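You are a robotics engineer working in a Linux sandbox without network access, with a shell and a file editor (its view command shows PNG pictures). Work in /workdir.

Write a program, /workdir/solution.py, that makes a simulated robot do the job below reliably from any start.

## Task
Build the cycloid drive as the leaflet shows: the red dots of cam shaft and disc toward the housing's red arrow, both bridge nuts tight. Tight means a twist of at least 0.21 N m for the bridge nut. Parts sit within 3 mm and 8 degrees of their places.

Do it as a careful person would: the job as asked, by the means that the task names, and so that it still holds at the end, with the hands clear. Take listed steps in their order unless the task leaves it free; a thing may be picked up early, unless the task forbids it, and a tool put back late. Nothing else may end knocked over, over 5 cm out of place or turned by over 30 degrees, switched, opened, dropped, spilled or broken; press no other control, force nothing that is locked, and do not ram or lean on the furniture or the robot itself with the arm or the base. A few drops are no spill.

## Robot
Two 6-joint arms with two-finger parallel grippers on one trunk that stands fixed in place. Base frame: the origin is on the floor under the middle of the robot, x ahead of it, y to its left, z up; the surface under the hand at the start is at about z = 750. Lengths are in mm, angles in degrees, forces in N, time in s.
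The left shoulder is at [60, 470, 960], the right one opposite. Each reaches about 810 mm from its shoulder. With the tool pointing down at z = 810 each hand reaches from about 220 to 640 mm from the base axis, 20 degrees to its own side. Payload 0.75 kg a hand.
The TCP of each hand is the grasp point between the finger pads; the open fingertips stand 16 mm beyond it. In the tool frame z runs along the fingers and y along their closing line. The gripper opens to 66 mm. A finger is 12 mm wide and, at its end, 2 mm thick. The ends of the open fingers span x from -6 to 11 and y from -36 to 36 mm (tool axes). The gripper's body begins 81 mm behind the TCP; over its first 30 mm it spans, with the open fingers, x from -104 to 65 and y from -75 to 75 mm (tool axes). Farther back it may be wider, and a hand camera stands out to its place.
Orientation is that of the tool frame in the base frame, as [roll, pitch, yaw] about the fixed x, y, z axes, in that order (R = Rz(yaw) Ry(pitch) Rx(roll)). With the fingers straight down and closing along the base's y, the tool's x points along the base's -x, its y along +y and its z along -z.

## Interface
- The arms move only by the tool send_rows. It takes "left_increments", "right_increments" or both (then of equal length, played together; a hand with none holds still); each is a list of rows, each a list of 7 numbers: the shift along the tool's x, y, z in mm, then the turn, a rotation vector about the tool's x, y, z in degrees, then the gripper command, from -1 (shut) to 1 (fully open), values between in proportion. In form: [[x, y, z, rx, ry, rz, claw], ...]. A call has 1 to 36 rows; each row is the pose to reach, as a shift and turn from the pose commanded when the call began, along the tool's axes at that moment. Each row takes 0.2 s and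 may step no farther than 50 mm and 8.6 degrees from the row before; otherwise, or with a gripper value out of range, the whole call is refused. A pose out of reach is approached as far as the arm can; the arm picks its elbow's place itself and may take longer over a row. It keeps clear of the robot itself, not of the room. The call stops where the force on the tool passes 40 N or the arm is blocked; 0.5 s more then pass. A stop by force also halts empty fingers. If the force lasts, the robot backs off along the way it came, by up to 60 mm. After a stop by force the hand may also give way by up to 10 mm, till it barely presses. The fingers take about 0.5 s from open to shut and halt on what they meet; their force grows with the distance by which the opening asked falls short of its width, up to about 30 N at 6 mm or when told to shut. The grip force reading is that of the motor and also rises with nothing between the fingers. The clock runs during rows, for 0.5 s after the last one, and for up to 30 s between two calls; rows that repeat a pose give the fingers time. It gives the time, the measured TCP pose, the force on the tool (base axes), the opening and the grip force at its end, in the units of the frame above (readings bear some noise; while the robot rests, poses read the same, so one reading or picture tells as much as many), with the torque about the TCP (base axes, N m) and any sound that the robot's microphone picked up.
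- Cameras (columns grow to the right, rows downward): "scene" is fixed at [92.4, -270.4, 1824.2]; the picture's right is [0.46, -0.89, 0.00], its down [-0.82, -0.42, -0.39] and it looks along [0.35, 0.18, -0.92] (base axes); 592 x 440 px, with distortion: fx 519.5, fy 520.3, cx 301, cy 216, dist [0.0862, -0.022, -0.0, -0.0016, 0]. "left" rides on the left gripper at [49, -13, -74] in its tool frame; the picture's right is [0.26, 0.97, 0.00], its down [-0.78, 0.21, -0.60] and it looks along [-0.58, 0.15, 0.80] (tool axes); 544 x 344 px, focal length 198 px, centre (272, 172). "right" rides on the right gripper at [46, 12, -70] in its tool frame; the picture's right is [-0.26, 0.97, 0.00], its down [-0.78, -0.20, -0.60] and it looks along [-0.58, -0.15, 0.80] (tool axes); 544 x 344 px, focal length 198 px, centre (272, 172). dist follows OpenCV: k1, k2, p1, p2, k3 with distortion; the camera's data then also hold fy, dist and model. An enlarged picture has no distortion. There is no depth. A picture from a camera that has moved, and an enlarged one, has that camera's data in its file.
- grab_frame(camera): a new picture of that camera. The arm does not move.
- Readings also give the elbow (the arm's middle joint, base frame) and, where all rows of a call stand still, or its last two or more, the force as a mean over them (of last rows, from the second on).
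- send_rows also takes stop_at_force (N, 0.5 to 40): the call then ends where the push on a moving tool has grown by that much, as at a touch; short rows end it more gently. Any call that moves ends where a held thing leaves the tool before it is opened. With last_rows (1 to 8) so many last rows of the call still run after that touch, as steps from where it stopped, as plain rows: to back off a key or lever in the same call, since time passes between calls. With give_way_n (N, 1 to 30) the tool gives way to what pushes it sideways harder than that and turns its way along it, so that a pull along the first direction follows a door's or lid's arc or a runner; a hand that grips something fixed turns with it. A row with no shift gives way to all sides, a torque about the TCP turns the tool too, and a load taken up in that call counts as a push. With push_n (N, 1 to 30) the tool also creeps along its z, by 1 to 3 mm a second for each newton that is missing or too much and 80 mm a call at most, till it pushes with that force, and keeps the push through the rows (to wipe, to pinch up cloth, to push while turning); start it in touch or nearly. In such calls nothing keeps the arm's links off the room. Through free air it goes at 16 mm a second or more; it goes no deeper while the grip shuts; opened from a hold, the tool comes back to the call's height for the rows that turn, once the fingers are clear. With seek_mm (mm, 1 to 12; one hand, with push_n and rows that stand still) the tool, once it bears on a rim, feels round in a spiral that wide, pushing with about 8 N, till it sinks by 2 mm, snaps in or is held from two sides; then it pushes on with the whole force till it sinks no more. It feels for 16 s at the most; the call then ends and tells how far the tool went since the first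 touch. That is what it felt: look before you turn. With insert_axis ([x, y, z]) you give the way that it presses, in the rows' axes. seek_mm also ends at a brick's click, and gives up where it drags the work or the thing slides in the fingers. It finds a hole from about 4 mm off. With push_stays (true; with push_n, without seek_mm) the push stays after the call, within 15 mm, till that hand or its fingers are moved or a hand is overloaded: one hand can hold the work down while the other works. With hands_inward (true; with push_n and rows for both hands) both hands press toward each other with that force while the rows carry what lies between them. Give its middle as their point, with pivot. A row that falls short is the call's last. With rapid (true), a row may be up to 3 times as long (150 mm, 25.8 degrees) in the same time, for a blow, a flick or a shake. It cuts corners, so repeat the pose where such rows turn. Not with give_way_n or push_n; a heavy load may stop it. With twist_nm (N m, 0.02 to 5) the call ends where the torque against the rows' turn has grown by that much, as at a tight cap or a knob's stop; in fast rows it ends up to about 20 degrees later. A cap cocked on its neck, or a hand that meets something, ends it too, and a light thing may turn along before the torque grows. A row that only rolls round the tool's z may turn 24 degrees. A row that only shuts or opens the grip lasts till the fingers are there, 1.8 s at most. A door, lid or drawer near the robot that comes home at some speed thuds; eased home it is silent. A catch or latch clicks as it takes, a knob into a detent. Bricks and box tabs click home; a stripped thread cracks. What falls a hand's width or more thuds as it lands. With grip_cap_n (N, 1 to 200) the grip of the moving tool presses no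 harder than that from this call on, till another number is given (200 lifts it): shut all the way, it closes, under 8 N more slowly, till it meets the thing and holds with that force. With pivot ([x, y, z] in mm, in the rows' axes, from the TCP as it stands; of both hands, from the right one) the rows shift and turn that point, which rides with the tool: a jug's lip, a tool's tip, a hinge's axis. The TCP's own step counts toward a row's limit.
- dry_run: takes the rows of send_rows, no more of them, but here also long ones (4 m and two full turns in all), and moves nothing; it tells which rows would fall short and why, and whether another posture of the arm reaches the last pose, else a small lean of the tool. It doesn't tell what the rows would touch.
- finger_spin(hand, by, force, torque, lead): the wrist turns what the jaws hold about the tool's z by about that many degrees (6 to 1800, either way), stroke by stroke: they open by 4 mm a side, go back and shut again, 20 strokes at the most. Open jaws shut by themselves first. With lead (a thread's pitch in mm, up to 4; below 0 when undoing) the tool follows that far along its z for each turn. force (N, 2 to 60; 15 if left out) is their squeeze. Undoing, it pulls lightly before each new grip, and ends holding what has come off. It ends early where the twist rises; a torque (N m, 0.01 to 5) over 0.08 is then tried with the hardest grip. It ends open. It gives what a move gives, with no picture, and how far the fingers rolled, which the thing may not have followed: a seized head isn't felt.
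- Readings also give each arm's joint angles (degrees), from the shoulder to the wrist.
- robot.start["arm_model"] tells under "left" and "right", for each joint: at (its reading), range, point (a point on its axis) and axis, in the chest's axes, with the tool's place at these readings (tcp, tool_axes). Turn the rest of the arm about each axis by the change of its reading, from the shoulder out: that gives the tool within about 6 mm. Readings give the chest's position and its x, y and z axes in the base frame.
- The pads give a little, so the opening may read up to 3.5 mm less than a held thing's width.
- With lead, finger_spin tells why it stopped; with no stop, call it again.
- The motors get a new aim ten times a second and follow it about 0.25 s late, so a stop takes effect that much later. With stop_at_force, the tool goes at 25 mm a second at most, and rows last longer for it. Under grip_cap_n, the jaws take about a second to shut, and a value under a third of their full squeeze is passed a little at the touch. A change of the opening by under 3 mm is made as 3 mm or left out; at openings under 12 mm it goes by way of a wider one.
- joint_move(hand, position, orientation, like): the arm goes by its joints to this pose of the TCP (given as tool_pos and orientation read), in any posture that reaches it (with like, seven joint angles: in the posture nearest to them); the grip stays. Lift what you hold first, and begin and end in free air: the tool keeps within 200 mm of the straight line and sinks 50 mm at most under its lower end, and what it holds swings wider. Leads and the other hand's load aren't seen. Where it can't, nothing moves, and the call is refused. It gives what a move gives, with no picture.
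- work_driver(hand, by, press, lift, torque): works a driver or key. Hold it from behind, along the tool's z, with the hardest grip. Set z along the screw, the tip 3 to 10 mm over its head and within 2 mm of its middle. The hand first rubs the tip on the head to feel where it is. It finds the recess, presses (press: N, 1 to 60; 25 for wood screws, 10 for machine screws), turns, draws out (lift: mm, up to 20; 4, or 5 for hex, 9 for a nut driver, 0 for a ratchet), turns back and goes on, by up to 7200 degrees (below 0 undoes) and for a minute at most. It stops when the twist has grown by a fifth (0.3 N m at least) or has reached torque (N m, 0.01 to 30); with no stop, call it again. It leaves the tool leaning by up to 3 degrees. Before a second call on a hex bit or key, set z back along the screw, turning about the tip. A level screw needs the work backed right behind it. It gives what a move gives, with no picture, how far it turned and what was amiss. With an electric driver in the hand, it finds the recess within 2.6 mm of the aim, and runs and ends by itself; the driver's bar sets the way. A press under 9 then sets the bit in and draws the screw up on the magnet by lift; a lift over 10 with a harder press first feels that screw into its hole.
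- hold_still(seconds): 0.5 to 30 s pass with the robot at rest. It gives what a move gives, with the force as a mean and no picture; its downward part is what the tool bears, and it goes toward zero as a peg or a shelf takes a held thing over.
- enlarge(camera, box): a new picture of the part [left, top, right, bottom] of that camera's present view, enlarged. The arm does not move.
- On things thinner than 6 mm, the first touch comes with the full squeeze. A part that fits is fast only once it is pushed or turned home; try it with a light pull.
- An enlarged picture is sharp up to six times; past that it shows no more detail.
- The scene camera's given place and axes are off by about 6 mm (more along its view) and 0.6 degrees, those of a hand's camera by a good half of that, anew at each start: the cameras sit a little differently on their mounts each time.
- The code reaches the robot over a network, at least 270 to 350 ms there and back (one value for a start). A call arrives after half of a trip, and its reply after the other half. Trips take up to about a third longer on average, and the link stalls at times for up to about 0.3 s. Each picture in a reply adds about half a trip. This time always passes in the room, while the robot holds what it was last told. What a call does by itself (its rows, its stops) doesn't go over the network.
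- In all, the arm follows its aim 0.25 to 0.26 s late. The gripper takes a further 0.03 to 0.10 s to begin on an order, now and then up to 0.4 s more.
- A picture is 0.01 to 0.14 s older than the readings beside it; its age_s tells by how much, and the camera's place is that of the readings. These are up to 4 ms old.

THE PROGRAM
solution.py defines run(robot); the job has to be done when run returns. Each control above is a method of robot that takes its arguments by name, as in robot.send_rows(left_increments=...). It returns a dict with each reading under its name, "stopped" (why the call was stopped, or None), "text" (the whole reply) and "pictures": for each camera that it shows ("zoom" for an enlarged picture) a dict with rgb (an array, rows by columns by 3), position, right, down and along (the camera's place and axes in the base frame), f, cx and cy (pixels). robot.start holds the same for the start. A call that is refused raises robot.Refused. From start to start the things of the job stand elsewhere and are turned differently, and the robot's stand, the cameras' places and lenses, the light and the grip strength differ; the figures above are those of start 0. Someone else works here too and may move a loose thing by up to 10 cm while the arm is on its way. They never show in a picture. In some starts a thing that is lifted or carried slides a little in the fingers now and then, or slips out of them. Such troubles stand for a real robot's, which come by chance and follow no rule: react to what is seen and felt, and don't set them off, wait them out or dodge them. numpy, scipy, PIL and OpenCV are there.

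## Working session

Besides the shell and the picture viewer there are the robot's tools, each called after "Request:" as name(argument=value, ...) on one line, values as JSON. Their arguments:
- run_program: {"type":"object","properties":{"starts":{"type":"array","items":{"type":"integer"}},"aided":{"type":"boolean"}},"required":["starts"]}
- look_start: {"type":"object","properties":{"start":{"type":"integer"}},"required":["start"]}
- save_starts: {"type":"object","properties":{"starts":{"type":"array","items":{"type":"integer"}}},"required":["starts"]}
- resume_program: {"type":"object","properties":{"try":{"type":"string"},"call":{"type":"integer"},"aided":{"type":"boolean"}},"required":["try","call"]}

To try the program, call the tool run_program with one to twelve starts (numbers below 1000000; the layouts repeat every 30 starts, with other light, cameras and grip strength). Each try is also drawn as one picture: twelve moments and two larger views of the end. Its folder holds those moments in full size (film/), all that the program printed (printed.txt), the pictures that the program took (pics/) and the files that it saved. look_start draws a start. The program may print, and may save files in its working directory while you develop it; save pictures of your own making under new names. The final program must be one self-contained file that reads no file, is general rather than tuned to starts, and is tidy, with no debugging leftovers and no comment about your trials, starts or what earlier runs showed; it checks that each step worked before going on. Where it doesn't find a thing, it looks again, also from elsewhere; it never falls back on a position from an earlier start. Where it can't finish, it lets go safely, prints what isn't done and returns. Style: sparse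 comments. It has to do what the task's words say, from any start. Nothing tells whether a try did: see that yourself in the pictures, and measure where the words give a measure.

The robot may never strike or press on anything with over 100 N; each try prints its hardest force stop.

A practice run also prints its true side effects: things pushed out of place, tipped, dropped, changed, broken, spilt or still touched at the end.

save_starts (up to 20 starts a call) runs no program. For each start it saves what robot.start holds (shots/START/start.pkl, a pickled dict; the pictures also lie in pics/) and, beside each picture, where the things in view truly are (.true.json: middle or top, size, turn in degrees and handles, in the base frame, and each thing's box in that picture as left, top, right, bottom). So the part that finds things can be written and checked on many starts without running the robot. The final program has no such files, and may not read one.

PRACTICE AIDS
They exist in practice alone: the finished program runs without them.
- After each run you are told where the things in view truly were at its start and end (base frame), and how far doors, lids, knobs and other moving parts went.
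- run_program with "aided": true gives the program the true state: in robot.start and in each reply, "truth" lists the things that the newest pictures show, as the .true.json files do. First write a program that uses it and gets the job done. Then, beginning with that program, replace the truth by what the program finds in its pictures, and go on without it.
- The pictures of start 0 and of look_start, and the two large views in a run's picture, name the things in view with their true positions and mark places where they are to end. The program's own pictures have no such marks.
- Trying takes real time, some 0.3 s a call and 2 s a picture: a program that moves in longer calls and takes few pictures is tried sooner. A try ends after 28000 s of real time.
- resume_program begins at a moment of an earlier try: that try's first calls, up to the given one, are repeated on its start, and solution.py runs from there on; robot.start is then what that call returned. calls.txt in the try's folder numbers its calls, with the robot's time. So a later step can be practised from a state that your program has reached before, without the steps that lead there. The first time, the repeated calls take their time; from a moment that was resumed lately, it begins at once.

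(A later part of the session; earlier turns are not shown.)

```bash
cd /workdir; cat src/45_survey.py src/48_find.py src/50_room.py
```

```text
# ---------------------------------------------------------------- learning where the arms truly are

def loose(place, angle):
    """The firmness of a pose that is known to about so many mm and radians."""
    return np.diag(np.r_[np.ones(3) * place, np.ones(3) * angle] ** -2.0)


class Sighting:
    """What one view says about the pose of a fixed thing, or of the fingers, before the lens."""

    def __init__(self, fit, thing, slack):
        self.arm, self.joints, self.thing = fit.view.arm, fit.view.joints, thing
        firmness, pull = fit.softened(np.repeat(slack, 3))
        values, vectors = np.linalg.eigh(firmness)
        root = np.sqrt(np.maximum(values, 1e-6))
        self.weights = root[:, None] * vectors.T @ np.kron(np.eye(2), fit.view.pose[:3, :3])
        self.bias = vectors.T @ pull / root
        self.seen = inverse(fit.view.pose) @ fit.pose


def adjust(sightings):
    """Sets the arms' errors and the places of the sighted things so that all sightings agree."""
    arms = list(dict.fromkeys(s.arm for s in sightings))
    things = list(dict.fromkeys(s.thing for s in sightings if s.thing))
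    weights, bias, seen, joints = (np.array([getattr(s, name) for s in sightings])
                                   for name in ("weights", "bias", "seen", "joints"))
    owner = np.array([arms.index(s.arm) for s in sightings])
    target = np.array([things.index(s.thing) if s.thing else -1 for s in sightings])

    def unpack(x):
        errors = ARM_USUAL + x[:18 * len(arms)].reshape(-1, 18) * ARM_DOUBT
        moves = x[18 * len(arms):].reshape(-1, 3) * [30, 30, 0.1]
        return errors, [nudge(t.pose, np.r_[m[:2], 0, 0, 0, m[2]]) for t, m in zip(things, moves)]

    def misses(x):
        errors, poses = unpack(x)
        local = np.array(poses + [np.eye(4)])[target]
        for k, arm in enumerate(arms):
            fixed = (owner == k) & (target >= 0)
            local[fixed] = np.linalg.solve(arm.linkage.pose(arm.true_joints(joints[fixed], errors[k])), local[fixed])
            local[owner == k] = inverse(nudge(arm.given_mount, errors[k, 12:])) @ local[owner == k]
        turns = Rotation.from_matrix(local[:, :3, :3] @ seen[:, :3, :3].transpose(0, 2, 1)).as_rotvec()
        return (weights @ np.c_[local[:, :3, 3] - seen[:, :3, 3], turns][..., None])[..., 0] - bias

    x = np.r_[np.concatenate([(arm.errors - ARM_USUAL) / (ARM_DOUBT + 1e-12) for arm in arms]), np.zeros(3 * len(things))]
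    trust = np.ones((len(sightings), 1))
    for _ in range(5):
        now = misses(x)
        slopes = np.array([((misses(x + 1e-4 * e) - now) * trust).ravel() for e in np.eye(len(x))]).T * 1e4
        x -= np.linalg.solve(slopes.T @ slopes + np.eye(len(x)), slopes.T @ (now * trust).ravel() + x)
        trust = (1 + (misses(x) ** 2).sum(1, keepdims=True) / 25) ** -0.5
    errors, poses = unpack(x)
    for arm, row in zip(arms, errors):
        arm.errors = row
    for thing, pose in zip(things, poses):
        thing.pose = pose
    return misses(x)


def search_fingers(view):
    arm = view.arm
    edges, prior = finger_edges(arm.opening), view.pose @ inverse(arm.mount)
    view.screens = []
    starts = [prior @ shift(unit(arm.mount[:3, 3]) * depth) for depth in range(-12, 13, 4)]
    found = match(view, edges, starts, grid(18, 0.8, view.pose[:3, :2].T), 0.8)
    fits = [Fit(view, edges, pose, prior, loose(5, 1.2 * DEG)) for _, pose in found]
    return max(fits, key=lambda fit: fit.score, default=None)


def ring_of_holes():
    shape = Shape(3.0).circle(5.17, PLATE)
    for hole in RING:
        shape.circle(6.17, PLATE, hole)
    return shape


def search_housing(view, point, reach):
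    """The housing's fit in a view whose own pose may be far off."""
    ring, fits = ring_of_holes(), []
    starts = [standing([point[0], point[1], TABLE + dz], yaw) for yaw in np.arange(0, 40, 5) * DEG for dz in (-12, 12)]
    for _, pose in match(view, ring, starts, grid(reach, 3.0), 3.0, keep=2):
        pose = Fit(view, ring, pose, pose, loose(15, 5 * DEG), spans=(4, 2.5, 1.5)).pose
        for yaw in np.arange(9) * 40 * DEG:
            start = pose @ turn(Z * yaw)
            if view.redness(carry(start, HOUSING.marks)).any():
                fits.append(Fit(view, HOUSING.shape, start, start, loose(15, 5 * DEG)))
    return max(fits, key=lambda fit: fit.score, default=None)


# ---------------------------------------------------------------- finding things

WORKSPACE = np.array([(190.0, -620.0), (650.0, 520.0)])
ON_SIDE = turn(-Y * np.pi / 2)  # mark up, as the cam shaft rolls to rest


def ground_points(low, high, step):
    return lattice(np.arange(low[0], high[0], step), np.arange(low[1], high[1], step), (TABLE,))


def search_mats(views):
    """The two dark squares on the light table, from all views laid together."""
    step, low = 3.0, WORKSPACE[0] - 60
    points = ground_points(low, WORKSPACE[1] + 60, step) + Z * MAT_HEIGHT
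    total, count = np.zeros(len(points)), np.zeros(len(points))
    for view in views:
        seen = view.shows(points, [OWN_FRAME])
        total[seen] += np.log(sample(view.rgb, view.project(points[seen])).mean(1) + 10)
        count[seen] += 1
    size = (len(np.unique(points[:, 0])), -1)
    light = np.where(count > 0, total / np.maximum(count, 1), np.nan).reshape(size).astype(np.float32)
    along = np.linspace(-0.45, 0.45, 16) * MAT_SIDE
    best, yaws = np.zeros(light.shape), np.zeros(light.shape)
    margin = int(MAT_SIDE / step)
    padded = np.pad(light, margin, constant_values=np.nan)

    def moved(offset):
        i, j = np.rint(offset[:2] / step).astype(int) + margin
        return padded[i:i + light.shape[0], j:j + light.shape[1]]

    for yaw in np.arange(0, 90, 3) * DEG:
        score = 0
        for out, across in (polar(1, yaw + np.array([k, k + 1]) * np.pi / 2) for k in range(4)):
            for place in out * MAT_SIDE / 2 + along[:, None] * across:
                score += np.nan_to_num(np.clip(moved(place + 7 * out) - moved(place - 7 * out), -0.3, 0.3))
        yaws[score > best] = yaw
        best = np.maximum(best, score)
    mats, best = [], best.ravel() / (0.3 * 4 * len(along))
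    while len(mats) < 2 and best.max() > 0.4:
        at = points[best.argmax()] * [1, 1, 0] + Z * TABLE
        mats.append(Thing(MAT, standing(at, yaws.ravel()[best.argmax()])))
        best[np.linalg.norm(points - at, axis=1) < MAT_SIDE] = 0
    return mats


def sharpen(thing, view, others=(), reach=5.0, slack=(0.2, 0.1 * DEG), turns=((0, 0, 0),), least=0.4):
    """Corrects the thing's pose by one more view, and gives the fit."""
    slack, middle = np.repeat(slack, 3), thing.middle
    view = view.coarse(middle, thing.kind.detail)
    step = max(0.8, reach / 12, 1.0 / view.scale(middle))
    starts = [shift(middle) @ turn(vector) @ shift(-middle) @ thing.pose for vector in turns]
    found = match(view, thing.shape, starts, grid(reach, step, view.pose[:3, :2].T), step, others, keep=2)
    room = np.linalg.inv(thing.spread + np.diag(slack ** 2))
    spans = np.array([1.6, 0.9, 0.5, 0.3]) * max(1.0, step / 1.2) ** np.array([1, 1, 0.5, 0])
    fits = [Fit(view, thing.shape, pose, thing.pose, room, others, spans) for _, pose in found or [(0, thing.pose)]]
    if found and thing.kind in (PIN, SHAFT) and view.scale(middle) > 4:
        starts = [shift(unit(middle - view.eye) * depth) @ found[0][1] for depth in range(-4, 5, 2)]
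        found = match(view, thing.shape, starts, grid(2.4, 0.4, view.pose[:3, :2].T), 0.45, others, keep=2)
        fits += [Fit(view, thing.shape, pose, thing.pose, room, others, (0.7, 0.5, 0.3)) for _, pose in found]
    fit = max(fits, key=lambda item: item.score)
    if fit.score > least:
        firmness, pull = fit.softened(slack)
        thing.learn(firmness, firmness @ gap(thing.pose, fit.pose) + pull)
    return fit


def fit_held(load, view, others=()):
    """The fit of a part between the fingers, where it may have slid, and swung about their closing line."""
    kind, pad = load.kind, np.array([PAD_X, 0, TIP - 4])
    view = view.coarse(load.middle, kind.detail)
    small, found = view.coarse(load.middle, 4.0), []
    offsets = lattice(np.arange(-16, 17) / 2, (-0.4, 0, 0.4), np.arange(-24, 29) / 2)
    for pitch in np.sinh(np.arange(-14, 15) / 4) * 3 * DEG:
        pose = shift(pad) @ turn(Y * pitch) @ shift(-pad) @ load.pose
        points, normals, _ = small.contour(kind.shape, pose, others)
        if len(points) >= 12:
            thin = slice(None, None, len(points) // 120 + 1)
            oddness = np.log1p(((offsets / [1, 0.4, 0.8]) ** 2).sum(1) + (pitch / (1.5 * DEG)) ** 2)
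            scores = small.scan(points[thin], normals[thin], offsets) - 0.025 * oddness
            found.append((scores.max(), shift(offsets[scores.argmax()]) @ pose))
    firmness = loose(np.array([0.4, 0.3, 0.3]), np.array([1, 1, 2]) * DEG)
    spans = (np.clip(kind.span / 36, 0.8, 1.6), 0.8, 0.5, 0.3)
    fits = [(score, Fit(view, kind.shape, pose, pose, firmness, others, spans))
            for score, pose in sorted(found, key=lambda item: -item[0])[:3]]
    return max(fits, key=lambda item: item[0] + item[1].score, default=(0, None))[1]


@functools.lru_cache(maxsize=None)
def rests(kind, step):
    """The ways in which such a part may rest, with its middle over the origin."""
    def yaws(arc, radius):
        count = int(arc * radius / (2.5 * step)) + 1
        return [turn(Z * arc * k / count) for k in range(count)]

    poses = yaws(kind.period, {SHAFT: ECCENTRIC, FLANGE: 0}.get(kind, kind.radius))
    if kind.rolls:
        poses += [yaw @ ON_SIDE for yaw in yaws(np.pi * (2 - kind.reversible), kind.span / 2.5)]
    if kind is BUSH:
        poses += [yaw @ turn(Y * 24 * DEG) for yaw in yaws(2 * np.pi, 5)]
    poses = [pose @ shift(-kind.middle) for pose in poses]
    return np.array([shift(-Z * carry(pose, kind.corners)[:, 2].min()) @ pose for pose in poses])


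def streaks(eye):
    """Lines along the side of a pin that faces the eye, where its gloss draws stripes."""
    points = np.concatenate([polar(PIN.radius, heading(eye) + side * DEG, np.linspace(3, PIN.height - 3, 7))
                             for side in (-36, -12, 12, 36)])
    return points, np.tile(Z, (len(points), 1))


@functools.lru_cache(maxsize=2000)
def rough_outline(kind, way, glossy):
    eye = 250 * unit(np.array(way))
    points, tangents = kind.shape.outline(eye)
    thin = slice(None, None, len(points) // 60 + 1)
    lines = [(points[thin], tangents[thin])] + [streaks(eye)] * glossy
    return tuple(np.concatenate(column) for column in zip(*lines))


def glance(kind, pose, view, step, offsets):
    """How well a view agrees with such a part in this pose, for each shift of it."""
    small = view.coarse(pose[:3, 3], 1.8 / step)
    way = tuple(np.rint(6 * unit((view.eye - pose[:3, 3]) @ pose[:3, :3])))
    return small.scan(*small.place(rough_outline(kind, way, kind is PIN and lies(pose)), pose), offsets)


def rating(kind, fit):
    """The fit's score; for a lying pin, its stripes count as well."""
    if kind is not PIN or not lies(fit.pose):
        return fit.score
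    small = fit.view.coarse(fit.pose[:3, 3], 2.0)
    gloss = small.scan(*small.place(streaks(carry(inverse(fit.pose), small.eye)), fit.pose), np.zeros((1, 3)))[0]
    return fit.score + 0.4 * (min(gloss, 0.55) - 0.4)


def candidates(kind, view, ground, step, count):
    """The likeliest poses of such a part on these points of the ground, by one view."""
    inner = Z * min(kind.height / 2, 14)
    points = ground[view.shows(ground + inner, border=8)]
    if len(points):
        points = points[view.coarse(points.mean(0), 1.8 / step).likely(kind, points + inner)]
    tiles = (points[:, :2] // max(64, kind.span)) @ [1, 100]
    poses, found = rests(kind, step), []
    for tile in np.unique(tiles):
        places = points[tiles == tile]
        centre = places.mean(0)
        scores = np.array([glance(kind, pose, view, step, places - centre) for pose in shift(centre) @ poses])
        best = scores.max(0)
        while best.max() > 0.22:
            k = best.argmax()
            found.append((best[k], shift(places[k]) @ poses[scores[:, k].argmax()]))
            best[np.linalg.norm(places - places[k], axis=1) < min(kind.span / 2, 20)] = 0
    return [pose for _, pose in sorted(found, key=lambda item: -item[0])[:count]]


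def clash(thing, other):
    """Whether two things would fill the same room."""
    def inside(a, b):
        points = carry(inverse(b.pose) @ a.pose, np.r_[0.6 * a.kind.corners + 0.4 * a.kind.middle, [a.kind.middle]])
        return any(solid.distance(points).min() < -0.5 for solid in b.shape.solids)

    near = norm(thing.middle - other.middle) < (thing.kind.span + other.kind.span) / 2
    return near and (inside(thing, other) or inside(other, thing))


def agreement(scores):
    """The views' mean score without the worst; one view alone counts for little."""
    return np.mean((sorted(scores)[::-1] + [0.28, 0.28])[:max(2, len(scores) - 1)])


def search_parts(kind, count, views, ground, known, others, area, ceiling):
    """Likely parts of a kind, each with a score for how well the views agree on it."""
    step = float(np.clip(kind.span / 28, 1.8, 3.5))
    points = ground_points(*area, step)
    points[:, 2] = ground.height(points)
    points = points[points[:, 2] < ceiling] + Z * RAILS * (kind is BRIDGE)
    guesses = [Thing(kind, pose, 2.5, 8 * DEG) for view in views
               for pose in candidates(kind, view, points, step, 40 if kind.rolls else 6)]
    guesses = [thing for thing in guesses if not any(clash(thing, other) for other in known)]
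    corners = np.array([thing.corners[::len(kind.corners) // 10 + 1] for thing in guesses])
    showing = {thing: [] for thing in guesses}
    for view in views if guesses else ():
        for thing, seen in zip(guesses, view.shows(corners.reshape(-1, 3), others).reshape(len(guesses), -1)):
            if seen.mean() > 0.6:
                showing[thing].append((glance(kind, thing.pose, view, step, grid(1.4 * step, step / 2)).max(), view))
    tried, found = [], []
    for thing in sorted(guesses, key=lambda guess: -agreement([score for score, _ in showing[guess]])):
        if sum(norm(thing.middle - middle) < 7 for middle in tried) > 1 or len(tried) > 10 + 3 * count:
            continue
        if any(clash(thing, other) for other in found if other.score > 0.6):
            continue
        tried.append(thing.middle)
        best = sorted(showing[thing], key=lambda item: -item[0])[:4]
        thing.score = agreement([rating(kind, sharpen(thing, view, others, 4, (1.0, 0.3 * DEG))) for _, view in best])
        found.append(thing)
    return found


def variants(thing):
    """The thing, and copies in the poses that it could be mistaken for."""
    if thing.kind is SHAFT and lies(thing.pose):
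        cam, rolls = shift(ECCENTRIC * X), heading(thing.pose[2]) + np.array([0, 40, -40]) * DEG
        return [Thing(SHAFT, thing.pose @ cam @ turn(Z * roll) @ inverse(cam), 3.0, 8 * DEG) for roll in rolls]
    axis, turns = thing.pose[:3, 2], [np.zeros(3)]
    if len(thing.kind.marks):
        turns += [axis * k * np.pi / 4 for k in range(1, 8)]
    if thing.kind is BUSH:
        turns += list(polar(14 * DEG, np.arange(6) * np.pi / 3))
    copies = [Thing(thing.kind, thing.pose, 3.0, 8 * DEG) for _ in turns]
    for other, vector in zip(copies, turns):
        other.turn_by(vector)
    return copies


def scrutinise(thing, views, others):
    """Settles the thing's pose by close views, and tells how well they agree with it."""
    rated = []
    for other in variants(thing):
        fits = [sharpen(other, view, others, 7, (0.8, 0.3 * DEG)) for view in views]
        score = np.mean([rating(thing.kind, fit) for fit in fits])
        red = [v for fit in fits for v in fit.view.redness(carry(fit.pose, thing.kind.marks), [(thing.shape, fit.pose)])]
        rated.append((score + 0.2 * np.mean(red + [0]), score, other.pose))
    _, score, thing.pose = max(rated, key=lambda item: item[0])
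    return score


def align_flange(flange, views, others):
    """Turns the flange's pose to where low views show its pins."""
    pins, spins, total = flange_pins(), np.arange(0, 90, 0.5) * DEG, 0
    for view in views:
        seen = Thing(FLANGE, flange.pose, 2.0, 0.5 * DEG)
        pose = sharpen(seen, view, others).pose
        small, plate = view.coarse(seen.middle, 2.0), Shape().rod(36, 17.3, 22.3)
        outlines = [small.contour(pins, pose @ turn(Z * spin), others + [(plate, pose)]) for spin in spins]
        total += np.array([len(points) and len(points) * small.scan(points, normals, np.zeros((1, 3)))[0]
                           for points, normals, _ in outlines])
    flange.pose = flange.pose @ turn(Z * spins[np.argmax(total)])
    return total


def settle(thing, ground):
    """Puts the thing's pose squarely on the ground that it is nearest to."""
    kind, axis = thing.kind, thing.pose[:3, 2]
    levels = np.r_[ground.height(thing.corners), ground.height(thing.corners, 3)]
    tip = np.cross(axis, unit(axis * (1 - Z if lies(thing.pose) else Z)))
    if norm(tip) < (12 if np.ptp(levels) < 1 else 4) * DEG:
        thing.turn_by(tip)
    if kind is BRIDGE:
        levels = np.r_[levels, levels + RAILS]
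    rises = levels - thing.corners[:, 2].min()
    rise = rises[np.abs(rises).argmin()]
    thing.pose = shift(Z * rise * (abs(rise) < 5)) @ thing.pose


# ---------------------------------------------------------------- room to move

CLUTTER = TABLE + 68


def own_frame():
    """The plate that the arms stand on, and their feet."""
    shape = Shape()
    shape.solids = [block((0, -700, TABLE), (178, 700, 833))]
    for y in (470, -470):
        shape.rod(120, TABLE, 843, (60, y)).rod(98, TABLE, 900, (60, y))
    return shape, np.eye(4)


OWN_FRAME = own_frame()


class Terrain:
    """The height of everything on the table, to tell where a hand may go."""

    ORIGIN, SIZE = np.array([60.0, -760.0]), (760, 1520)
    LEAFLET_LEAN, LEAFLET_HEIGHT = 0.45, 270.0

    def __init__(self, bodies, leaflet=np.inf, sides=(-np.inf, np.inf)):
        x, y = (np.arange(count) + first for count, first in zip(self.SIZE, self.ORIGIN))
        self.heights = np.full(self.SIZE, TABLE, np.float32)
        self.heights[:, (y < sides[0]) | (y > sides[1])] = CLUTTER
        wall = TABLE + np.clip((x - leaflet) / self.LEAFLET_LEAN, 0, self.LEAFLET_HEIGHT)
        np.maximum(self.heights, wall[:, None], out=self.heights)
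        for shape, pose in [OWN_FRAME] + bodies:
            for solid in shape.solids:
                self.paint(solid, pose)
        self.widened = {0: self.heights}

    def paint(self, solid, pose):
        corners = carry(pose, solid.corners)[:, :2] - self.ORIGIN
        low = np.clip(np.floor(corners.min(0)), 0, self.SIZE).astype(int)
        high = np.clip(np.ceil(corners.max(0)) + 1, 0, self.SIZE).astype(int)
        x, y = np.ogrid[low[0]:high[0], low[1]:high[1]]
        planes = solid.planes @ inverse(pose)
        steep = np.where(np.abs(planes[:, 2]) < 1e-4, 1e-4, planes[:, 2])
        z = -((x[..., None] + self.ORIGIN[0]) * planes[:, 0] + (y[..., None] + self.ORIGIN[1]) * planes[:, 1]
              + planes[:, 3] - 0.3) / steep
        top, bottom = z[..., steep > 0].min(-1), z[..., steep < 0].max(-1)
        window = self.heights[low[0]:high[0], low[1]:high[1]]
        window[:] = np.where(top >= bottom, np.maximum(window, top - 0.3), window)

    def height(self, points, margin=0):
        """The greatest height within margin of each point."""
        if margin not in self.widened:
            kernel = cv2.getStructuringElement(cv2.MORPH_ELLIPSE if margin < 8 else cv2.MORPH_RECT,
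                                               (2 * margin + 1,) * 2)
            self.widened[margin] = cv2.dilate(self.heights, kernel)
        cells = np.clip(np.rint(points[..., :2] - self.ORIGIN).astype(int), 0, np.array(self.SIZE) - 1)
        return self.widened[margin][cells[..., 0], cells[..., 1]]

    def headroom(self, poses, points, margin, floor=TABLE):
        """For each pose, how far the lowest of these points stays above what is beneath it."""
        placed = np.swapaxes(poses[..., :3, :3] @ points.T, -1, -2) + poses[..., None, :3, 3]
        return (placed[..., 2] - np.maximum(self.height(placed, margin), floor)).min(-1)


def hull_points(arm):
    points = [finger_points(max(arm.opening, (arm.claw + 1) * FULL_OPENING / 2))[::2], BODY_POINTS]
    if arm.load:
        corners = arm.load.corners
        points += [corners[::len(corners) // 80 + 1], carry(arm.load.pose, arm.load.shape.points[::4])]
    return np.concatenate(points)


def raised(arm, pose, rise):
    """The joints for the pose that much higher, drawn in where it would be out of reach."""
    pose = shift(Z * rise) @ pose
    inward = unit((arm.linkage.shoulder - pose[:3, 3]) * [1, 1, 0])
    for pull in range(0, 100, 2):
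        joints = arm.joints_for(shift(inward * pull) @ pose)
        if joints[2] >= LOWEST[2] - 5 * DEG and joints[1] <= HIGHEST[1] + DEG:
            break
    return np.clip(joints, LOWEST - 5 * DEG, HIGHEST + 3 * DEG)


def travel(arm, terrain, goal):
    """Goes straight up, across above anything that may stand on the table, and down to the goal's joints."""
    points, ends = hull_points(arm), (arm.tool, arm.pose_at(goal))
    lows = np.array([carry(pose, points)[:, 2].min() for pose in ends])
    options = []
    for level in CLUTTER + np.array([25, 40, 55, 75, 100, 130, 165, 200]):
        rises = np.maximum(level - lows, 0)
        first, last = (raised(arm, pose, rise) for pose, rise in zip(ends, rises))
        poses = arm.pose_at(first + np.linspace(0, 1, 40)[:, None] * (last - first))
        options.append((min(terrain.headroom(poses, points, 15, CLUTTER).min(), 18), -level, *rises))
        if options[-1][0] == 18:
            break
    up, down = max(options)[2:]
    legs = [(raised(arm, ends[0], rise), pace) for rise, pace in ((15, 8), (45, 20), (up, 35)) if 1 < rise <= up]
    legs += [(raised(arm, ends[1], rise), pace) for rise, pace in ((down, 45), (30, 30)) if 1 < rise <= down]
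    arm.go(*zip(*legs, (goal, 20 if down > 1 else 45)))


def viewpoint(arm, terrain, point, distance, way):
    """Joints from which the camera sees the point from about that far, and about along way."""
    swing = heading(point - arm.linkage.shoulder)
    yaw, tilt, reach = (v.ravel() for v in np.meshgrid(
        swing + np.arange(-165, 166, 15) * DEG, np.arange(-30, 51, 10) * DEG, (1, 1.2, 1.5, 2)))
    lens = arm.mount[:3, 3]
    ray = unit(np.array([30 if way[2] < -0.55 else -70, 0, TIP]) - lens)
    axes = pointing_down(yaw, tilt)
    poses = compose(axes, point - axes @ lens - (axes @ ray) * (distance * reach)[:, None])
    joints = arm.joints_for(poses)
    cost = (np.arccos(np.clip(axes @ ray @ way, -1, 1)) / (10 * DEG) + 4 * (reach - 1)
            + np.abs(joints - arm.joints).max(1) / (90 * DEG) + np.abs(joints[:, 3]) / (60 * DEG))
    cost += 1e3 * (arm.leeway(joints) < 0) + 1e3 * (terrain.headroom(poses, hull_points(arm), 15, CLUTTER) < 18)
    return joints[cost.argmin()] if cost.min() < 1e3 else None


def slanted(bearing, angle):
    """The way of a look toward bearing, by angle off straight down."""
    return polar(np.sin(angle), bearing, -np.cos(angle))


def box_around(point, reach, low=0.0, high=0.0):
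    return point + lattice((-reach, reach), (-reach, reach), (low, high))
```

```bash
cd /workdir; cat src/60_bench.py src/70_plan.py
```

```text
# ---------------------------------------------------------------- what is on the table

KIT = {BRIDGE: 1, DISC: 1, FLANGE: 1, NUT: 2, BUSH: 1, STAND: 1, SHAFT: 1, PIN: 9}
LOOK_ALIKES = [(BRIDGE,), (DISC,), (FLANGE,), (BUSH, NUT), (STAND,), (SHAFT,), (PIN,)]


class Unfinished(Exception):
    """The job can't go on."""


class Bench:
    """Where everything is, and the looking that it takes to know it.

    Loose things have poses in the room, fitted ones in the housing's frame.
    """

    def __init__(self, robot):
        self.arms = [Arm(robot, "left"), Arm(robot, "right")]
        self.busy = None
        self.housing, self.mats, self.loose, self.fitted = None, [], [], []
        self.sightings, self.rails, self.extent = [], [], None

    def assembly(self, pose=None, without=None):
        pose = self.housing.pose if pose is None else pose
        return [Thing(part.kind, pose @ part.pose) for part in self.fitted if part is not without]

    def things(self, without=None):
        fixed = [self.housing] + self.assembly(without=without) if self.housing else []
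        return fixed + [thing for thing in self.loose if thing is not without]

    def bodies(self, without=None):
        mats = [(mat.shape, shift(-1.5 * Z) @ mat.pose) for mat in self.mats]
        return [OWN_FRAME] + mats + [thing.body for thing in self.things(without)]

    def ground(self):
        return Terrain([thing.body for thing in self.mats + [self.housing]])

    def terrain(self, without=None):
        if self.extent is None:
            return Terrain([], 505)
        corners = np.concatenate([self.extent] + [thing.corners for thing in self.mats + self.things()])
        low, high = self.extent = np.array([corners.min(0), corners.max(0)])
        bodies = [mat.body for mat in self.mats] + self.rails + self.bodies(without)
        return Terrain(bodies, high[0] + 15, (low[1] - 90, high[1] + 90))

    def nearest(self, point):
        return min(self.arms, key=lambda arm: norm(point - arm.linkage.shoulder))

    def rest_joints(self, arm):
        return arm.joints_for(compose(pointing_down(0.0, 0.0), np.array([320, 480 * arm.sign, 985])))

    def use(self, arm):
        """Makes way for this arm by parking the other."""
        if self.busy not in (None, arm):
            travel(self.busy, self.terrain(), self.rest_joints(self.busy))
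        self.busy = arm

    def face(self, arm, point, distance, bearing, slant):
        """Brings the camera before the point, if it can. The bearing counts from the arm's own direction."""
        self.use(arm)
        if not arm.load:
            arm.set_opening(FULL_OPENING)
        terrain, way = self.terrain(), slanted(heading(point - arm.linkage.shoulder) + bearing * DEG, slant * DEG)
        joints = viewpoint(arm, terrain, point, distance, way)
        if joints is not None:
            with contextlib.suppress(Stopped):
                travel(arm, terrain, joints)
                return True
        return False

    def look(self, arm, point, distance, bearing, slant, reach):
        """A view of what is within reach of the point, or None."""
        return arm.picture(box_around(point, reach)) if self.face(arm, point, distance, bearing, slant) else None

    def sweep(self, area, bearings):
        """Views that together show the area once from each bearing."""
        views, points = [], ground_points(*area, 20) + Z * MAT_HEIGHT
        owners = np.array([self.nearest(point).sign for point in points])
        for arm in sorted(self.arms, key=lambda other: other is not self.busy):
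            for bearing in bearings:
                left = points[owners == arm.sign]
                while len(left):
                    near = np.linalg.norm(left[:, None] - left, axis=2) < 100
                    if near.sum(1).max() < 6:
                        break
                    gain = near @ near.sum(1) ** -1.0 - np.linalg.norm(left - arm.tool[:3, 3], axis=1) / 2000
                    centre = left[near[gain.argmax()]].mean(0)
                    view = self.look(arm, centre, 260, bearing, 25, 85)
                    done = np.linalg.norm(left - centre, axis=1) <= np.linalg.norm(left - centre, axis=1).min() + 30
                    if view:
                        views.append(view)
                        done |= view.shows(left, [OWN_FRAME], 25) & view.shows(left + Z * 40, border=15)
                    left = left[~done]
        return views

    def calibrate_camera(self, arm):
        for point in (320, 480), (380, 400), (300, 300):
            self.look(arm, np.array([point[0], point[1] * arm.sign, TABLE]), 300, 0, 10, 200)
            arm.open_to(40)
            fit = search_fingers(arm.picture(carry(arm.tool, box_around(np.zeros(3), 34, -12, TIP))))
            if fit and fit.score > 0.45:
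                self.sightings.append(Sighting(fit, None, (0.3, 0.2 * DEG)))
                adjust(self.sightings)
                return

    def find_housing(self):
        points = ground_points(*WORKSPACE + 60, 120) + Z * PLATE
        for point in sorted(points, key=lambda p: norm(p - [370, -70, TABLE])):
            view = self.look(self.nearest(point), point, 290, 0, 10, 110)
            fit = view and search_housing(view, point, 130)
            if fit and fit.score > 0.55 and fit.share > 0.4:
                self.housing = Thing(HOUSING, upright(fit.pose, TABLE))
                self.sightings.append(Sighting(fit, self.housing, (0.5, 0.15 * DEG)))
                adjust(self.sightings)
                return
        raise Unfinished("the housing was not found")

    def calibrate_arm(self, arm):
        """Learns the arm's errors from views of the housing from all around."""
        count = 0
        for bearing, slant, distance in ((0, 20, 240), (70, 30, 190), (140, 25, 190), (-140, 25, 190),
                                         (-70, 40, 190), (0, 50, 200), (0, 5, 160)):
            centre = self.housing.pose[:3, 3] + Z * PLATE
            view = self.look(arm, centre, distance, bearing, slant, 65 if count else 90)
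            fit = view and search_housing(view, centre, 60 if count < 3 else 24)
            if fit and fit.score > 0.55 and fit.share > 0.4:
                self.sightings.append(Sighting(fit, self.housing, (0.5, 0.15 * DEG)))
                adjust(self.sightings)
                count += 1
        return count >= 4

    def survey(self):
        for arm in self.arms:
            arm.jump(self.rest_joints(arm))
        for arm in self.arms:
            self.calibrate_camera(arm)
        self.find_housing()
        for arm in self.arms[::-1]:
            if not self.calibrate_arm(arm):
                self.find_housing()
                self.calibrate_arm(arm)
        views = self.sweep(WORKSPACE, (50, -50))
        self.mats = search_mats(views)
        for mat in self.mats:
            for view in views:
                if view.shows(carry(mat.pose, mat.shape.points)).mean() > 0.15:
                    sharpen(mat, view, [self.housing.body], 5, (1.5, 0.3 * DEG))
            mat.pose = upright(mat.pose, TABLE)
        self.take_stock(views, TABLE + MAT_HEIGHT + 1)
        self.extent = self.housing.corners

    def sight_housing(self, arm, reach):
        """The housing's pose as the arm's camera sees it from where it is; None if it has been moved."""
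        view = arm.picture(box_around(self.housing.pose[:3, 3] + Z * PLATE, reach))
        seen = Thing(HOUSING, self.housing.pose, np.array([3, 3, 0.8]), np.array([0.3, 0.3, 1.5]) * DEG)
        if sharpen(seen, view, [part.body for part in self.assembly()], 7, least=0.5).score <= 0.5:
            return self.follow_housing(arm)
        self.housing.pose = upright(seen.pose, TABLE)
        return seen.pose

    def follow_housing(self, arm):
        was = self.housing.pose
        for bearing in (0, 70, -70, 140):
            view = self.look(arm, was[:3, 3] + Z * PLATE, 280, bearing, 20, 170)
            if not view:
                continue
            found, fits = [], []
            for pose in (was @ turn(Z * yaw) for yaw in np.arange(-60, 61, 4) * DEG):
                found += match(view, HOUSING.shape, [pose], grid(120, 3), 3, [p.body for p in self.assembly(pose)])
            for _, pose in sorted(found, key=lambda item: -item[0])[:6]:
                seen = Thing(HOUSING, pose, np.array([5, 5, 1]), np.array([0.3, 0.3, 4]) * DEG)
                fits.append(sharpen(seen, view, [part.body for part in self.assembly(pose)], 6))
            best = max(fits, key=lambda fit: fit.score * min(1, 4 * fit.share), default=None)
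            if best and best.score > 0.55 and best.share > 0.15:
                self.housing.pose = upright(best.pose, TABLE)
                return
        raise Unfinished("the housing was lost from sight")

    def missing(self, kind):
        held = [arm.load for arm in self.arms if arm.load]
        return KIT[kind] - sum(thing.kind is kind for thing in self.loose + self.fitted + held)

    def collect(self, kinds, views, area, ceiling):
        """Adds the missing parts of these kinds that the views show, with a closer look where in doubt."""
        ground, refuted = self.ground(), []
        found = [thing for kind in kinds if self.missing(kind) for thing in
                 search_parts(kind, self.missing(kind), views, ground, self.things(), self.bodies(), area, ceiling)]
        for thing in sorted(found, key=lambda guess: -guess.score):
            if thing.score < 0.36 or len(refuted) > 4:
                return
            if not self.missing(thing.kind) or any(clash(thing, other) for other in self.things()):
                continue
            plain = thing.score > 0.62 and ground.height(thing.middle) <= TABLE + MAT_HEIGHT + 1
            if plain or self.study(thing) and not any(clash(thing, other) for other in self.things()):
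                settle(thing, ground)
                self.loose.append(thing)
            else:
                refuted.append(thing)

    def take_stock(self, views, ceiling):
        self.loose = []
        for kinds in LOOK_ALIKES:
            self.collect(kinds, views, WORKSPACE, ceiling)

    def study(self, thing):
        """Looks closely from two sides, and tells whether the thing is there."""
        arm, others, kind = self.nearest(thing.middle), self.bodies(thing), thing.kind
        views = []
        for bearing in (60, -60, 0, 130):
            view = len(views) < 2 and self.look(arm, thing.middle, 170, bearing, 30, kind.span / 2 + 8)
            if view and view.shows(thing.corners, others).mean() > 0.6:
                views.append(view)
        if not views or scrutinise(thing, views, others) < (0.5 if kind in (PIN, SHAFT) else 0.6):
            return False
        settle(thing, self.ground())
        if kind is FLANGE:
            views = [self.look(arm, thing.pose[:3, 3] + Z * 15, 220, bearing, 62, 42) for bearing in (-45, 0, 45)]
            align_flange(thing, [view for view in views if view], others)
        return True

    def search_near(self, kind, point):
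        area = np.clip(point[:2] + [[-135], [135]], WORKSPACE[0] - 10, WORKSPACE[1] + 70)
        self.collect([kind], self.sweep(area, (45, -45)), area, TABLE + PLATE + 1)

    def search(self, kind):
        """Finds all loose things anew, from other sides than before, till one of this kind is among them."""
        for bearings in (100, 0), (-100, 30):
            self.take_stock(self.sweep(WORKSPACE, bearings), TABLE + PLATE + 1)
            if any(thing.kind is kind for thing in self.loose):
                return
        raise Unfinished(f"no {kind.name} was found")

    def free_spots(self, thing):
        """Level places with room to put the thing down, well within the part of the table that is in use."""
        terrain, room = self.terrain(thing), int(thing.kind.span / 2 + 18)
        corners = np.concatenate([other.corners[:, :2] for other in self.mats + [self.housing]])
        planes, points = ConvexHull(corners).equations, ground_points(*WORKSPACE, 10)
        points[:, 2] = terrain.height(points)
        rim = points[:, None] + polar(room - 6, np.arange(12) * np.pi / 6)
        points = points[((points[:, :2] @ planes[:, :2].T + planes[:, 2]).max(1) < -15)
                        & (terrain.height(points, room) - terrain.height(rim).min(1) < 1)
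                        & (points[:, 2] < TABLE + MAT_HEIGHT + 1)]
        spots = []
        while len(points) and len(spots) < 24:
            spots.append(points[np.linalg.norm(points - self.housing.pose[:3, 3], axis=1).argmin()])
            points = points[np.linalg.norm(points - spots[-1], axis=1) > 45]
        return spots


# ---------------------------------------------------------------- choosing grips

TILTS = np.r_[0, np.outer((7, 14, 21, 30, 38, 45, 52, 62, 74, 90), (1, -1)).ravel()] * DEG
SPINS = np.arange(24) * 15 * DEG
SNUG, ROOMY = 7.0, 16.0
NOTCH = 7.5 * DEG


Grip = collections.namedtuple("Grip", "cost arm hold pose width")


def pinches(point, axes, depth, across=PAD_X):
    """Tool poses with these axes, whose fingertips reach past the point by depth."""
    return compose(axes, point - across * axes[..., 0] - (TIP - np.asarray(depth))[..., None] * axes[..., 2])


def round_holds(point, tilts, phase, across=PAD_X):
    depth = np.interp(np.arcsin(np.abs(np.sin(tilts))), (45 * DEG, 90 * DEG), (0.7, 3.5))
    return pinches(point, pointing_down(phase + SPINS, tilts[:, None]), depth[:, None], across)


def holds(kind, phase=0.0):
    """Tool poses in the part's frame that hold it, by tilt and spin."""
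    tilts = TILTS[np.abs(TILTS) < (91 if kind.rolls else 31) * DEG]
    return round_holds(Z * kind.level, tilts, phase, 1.2 if kind is NUT else PAD_X)


def makeshifts(kind, phase):
    """Other holds, with their widths, for a part that rolls and lies where the usual ones can't get at it."""
    tilts = np.arange(-140, 141, 10) * DEG
    if kind is SHAFT:
        cam = np.array([ECCENTRIC, 0, (CAM_FOOT + CAM_TOP) / 2])
        return [(18, round_holds(cam, tilts, phase))] + [(10, round_holds(Z * z, tilts, phase)) for z in (35, 42, 51)]
    endwise = pointing_down(phase + SPINS, np.pi / 2) @ about(2, np.array([[1], [-1]]) * np.pi / 2)
    return [(kind.height, pinches(kind.middle, endwise, 2.0))] + [
        (kind.width, round_holds(Z * z, tilts, phase)) for z in (kind.level, kind.height - 4)]


def tilt_of(holds):
    return np.arccos(np.clip(-holds[..., 2, 2], -1, 1))


def strain(arm, terrain, tools, width, rise):
    """How ill each tool pose suits the arm and the room; infinite where it can't be taken from rise above."""
    joints = arm.joints_for(tools)
    leeway = np.minimum(arm.leeway(joints), arm.leeway(arm.joints_for(shift(Z * rise) @ tools)) + 3 * DEG)
    cost, good = np.full(leeway.shape, np.inf), (leeway > 0) & (tilt_of(tools) < 56 * DEG)
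    tools, joints, leeway = tools[good], joints[good], leeway[good]
    swept = np.r_[finger_points(width + SNUG), finger_points(width if width > 20 else 0)[::4]]
    snug, roomy, body = (terrain.headroom(tools, points, margin) for points, margin in (
        (swept, 1), (finger_points(width + ROOMY), 4), (BODY_POINTS, 12)))
    cost[good] = (np.where((snug > 0.3) & (body > 4), 0, np.inf) + 3 * (roomy < 0.3) + 2 * (body < 14)
                  + 2 * np.maximum(1 - leeway / (8 * DEG), 0) + (tilt_of(tools) / (35 * DEG)) ** 2
                  + (36 * DEG / joints[:, 2]) ** 3 + np.abs(joints[:, 3]) / (90 * DEG)
                  + np.abs(joints[:, 5]) / (240 * DEG))
    for poses, fee, angle in (arm.failures, 3, 25 * DEG), (arm.barred, np.inf, 12 * DEG):
        for pose in poses:
            cost[good] += np.where((np.linalg.norm(tools[:, :3, 3] - pose[:3, 3], axis=1) < 20)
                                   & ((tools[:, :3, :3] * pose[:3, :3]).sum((1, 2)) > 1 + 2 * np.cos(angle)), fee, 0)
    return cost


def best_turn(terrain, thing, angle, arms, grips):
    """The arm and the hold that turn the thing well toward that angle in one grip, and the turns on the way."""
    turns = np.array([turn(Z * spin) for spin in np.linspace(0, angle, int(abs(angle) / NOTCH) + 2)])
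    repeats, options = (len(turns) - 1) / np.arange(1, len(turns)), []
    for rank, arm in enumerate(arms):
        cost = strain(arm, terrain, thing.pose @ turns[:, None] @ grips, thing.kind.width, 25)
        cost = np.maximum.accumulate(cost)[1:] + (tilt_of(grips) / (12 * DEG)) ** 2 + 4 * repeats[:, None] + rank
        last, hold = np.unravel_index(cost.argmin(), cost.shape)
        options.append((cost.min(), arm, grips[hold], turns[:last + 2]))
    cost, *best = min(options, key=lambda item: item[0])
    if cost == np.inf:
        raise Unfinished(f"no grip can turn the {thing.kind.name}")
    return best


class Seat:
    """A part's final pose in the housing's frame, and the heights above it at which the part meets others."""

    def __init__(self, position, yaw, gates):
        self.pose, self.gates = standing(position + Z * PLATE, yaw), gates


class Plan:
    """The least strain with which each grip brings a part to a seat, by way of stops where it is put down."""

    def __init__(self, bench, thing, seats, detours):
        self.bench, self.kind, self.terrain = bench, thing.kind, bench.terrain(thing)
        kind, up = thing.kind, thing.pose[2, :3]
        self.holds = holds(kind, heading(up) if kind is SHAFT and norm(up[:2]) > 0.5 else 0.0)
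        self.rise, self.housing = max([seat.gates[0] for seat in seats], default=0) + 14, bench.housing.pose
        stops = [(self.housing @ seat.pose, 0, seat) for seat in seats]
        if detours:
            spots = bench.free_spots(thing)
            stops += [(shift(spot), 25 if kind is SHAFT else 4, None) for spot in spots]
            if kind.rolls and (lies(thing.pose) or not seats):
                flat = ON_SIDE @ shift(-kind.middle)
                flat = shift(-Z * carry(flat, kind.corners)[:, 2].min()) @ flat
                stops += [(standing(spot, yaw) @ flat, 8, None) for spot in spots[::3] for yaw in SPINS[::3]]
        nodes = []
        for pose, fee, seat in stops:
            table = self.table(self.terrain, pose, self.rise if seat else 20)
            if seat and kind is NUT:
                table = np.max([np.roll(table, k, -1) for k in range(6)], 0)
            for k, spin in enumerate(SPINS):
                wrong = abs(wrap(spin, kind.period)) if kind.period else 0
                value = np.inf if not seat else 0 if wrong < DEG else 3 + wrong if kind is SHAFT else np.inf
                if not seat or value < np.inf:
                    nodes.append((pose @ turn(Z * spin), np.roll(table, -k, -1), fee, value, seat))
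        self.poses, costs, self.fees, self.values, self.seats = (np.array(column) for column in zip(*nodes))
        self.seated = np.array([seat is not None for seat in self.seats])
        awkward = self.seated[:, None, None, None] * (tilt_of(self.holds) / kind.slant) ** 2
        for _ in range(3 if detours else 1):
            self.onward = (costs + awkward + (self.fees + self.values)[:, None, None, None]).min(0)
            self.values = np.where(self.seated, self.values, (costs + self.onward).min((1, 2, 3)))

    def table(self, terrain, pose, rise):
        cost = np.array([strain(arm, terrain, pose @ self.holds, self.kind.width, rise) for arm in self.bench.arms])
        if self.kind is BRIDGE:
            cost[..., np.abs(np.cos(SPINS)) > 0.01] = np.inf
        return cost

    def either_end(self, thing):
        poses = [thing.pose] + [thing.pose @ shift(2 * self.kind.middle) @ turn(X * np.pi)] * self.kind.reversible
        return [pose @ turn(Z * heading(pose[2])) if self.kind.reversible and lies(pose) else pose for pose in poses]

    def best_grip(self, thing):
        """How to pick the thing up. The grip's pose is the thing's, with the end up that suits."""
        terrain, options = self.bench.terrain(thing), []
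        for pose in self.either_end(thing):
            cost = self.table(terrain, pose, 20) + self.onward
            side, *hold = np.unravel_index(cost.argmin(), cost.shape)
            options.append(Grip(cost.min(), self.bench.arms[side], self.holds[tuple(hold)], pose, self.kind.width))
        return min(options, key=lambda grip: grip.cost)

    def any_grip(self, thing):
        """The best grip, or a makeshift if that one is poor."""
        terrain, options = self.bench.terrain(thing), [self.best_grip(thing)]
        if options[0].cost > 20 and self.kind.rolls:
            for arm, pose in itertools.product(self.bench.arms, self.either_end(thing)):
                for width, others in makeshifts(self.kind, heading(pose[2])):
                    others = others.reshape(-1, 4, 4)
                    cost = strain(arm, terrain, pose @ others, width, 20) + 6
                    options += [Grip(cost[k] + self.best_stop(arm, others[k], width)[0], arm, others[k], pose, width)
                                for k in np.argsort(cost)[:2] if cost[k] < np.inf]
        return min(options, key=lambda grip: grip.cost)

    def best_stop(self, arm, hold, width, drop=2.0):
        """Where to take a part in this hold: the cost, a pose, and its seat if it is one."""
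        cost = self.fees + self.seated * (tilt_of(hold) / self.kind.slant) ** 2 + np.minimum(
            self.values, np.where(self.seated, np.inf, 100))
        for which, lift, rise in ((self.seated, 0, self.rise), (~self.seated, drop, 20)):
            cost[which] += strain(arm, self.terrain, shift(Z * lift) @ self.poses[which] @ hold, width, rise)
        return cost.min(), self.poses[cost.argmin()], self.seats[cost.argmin()]
```

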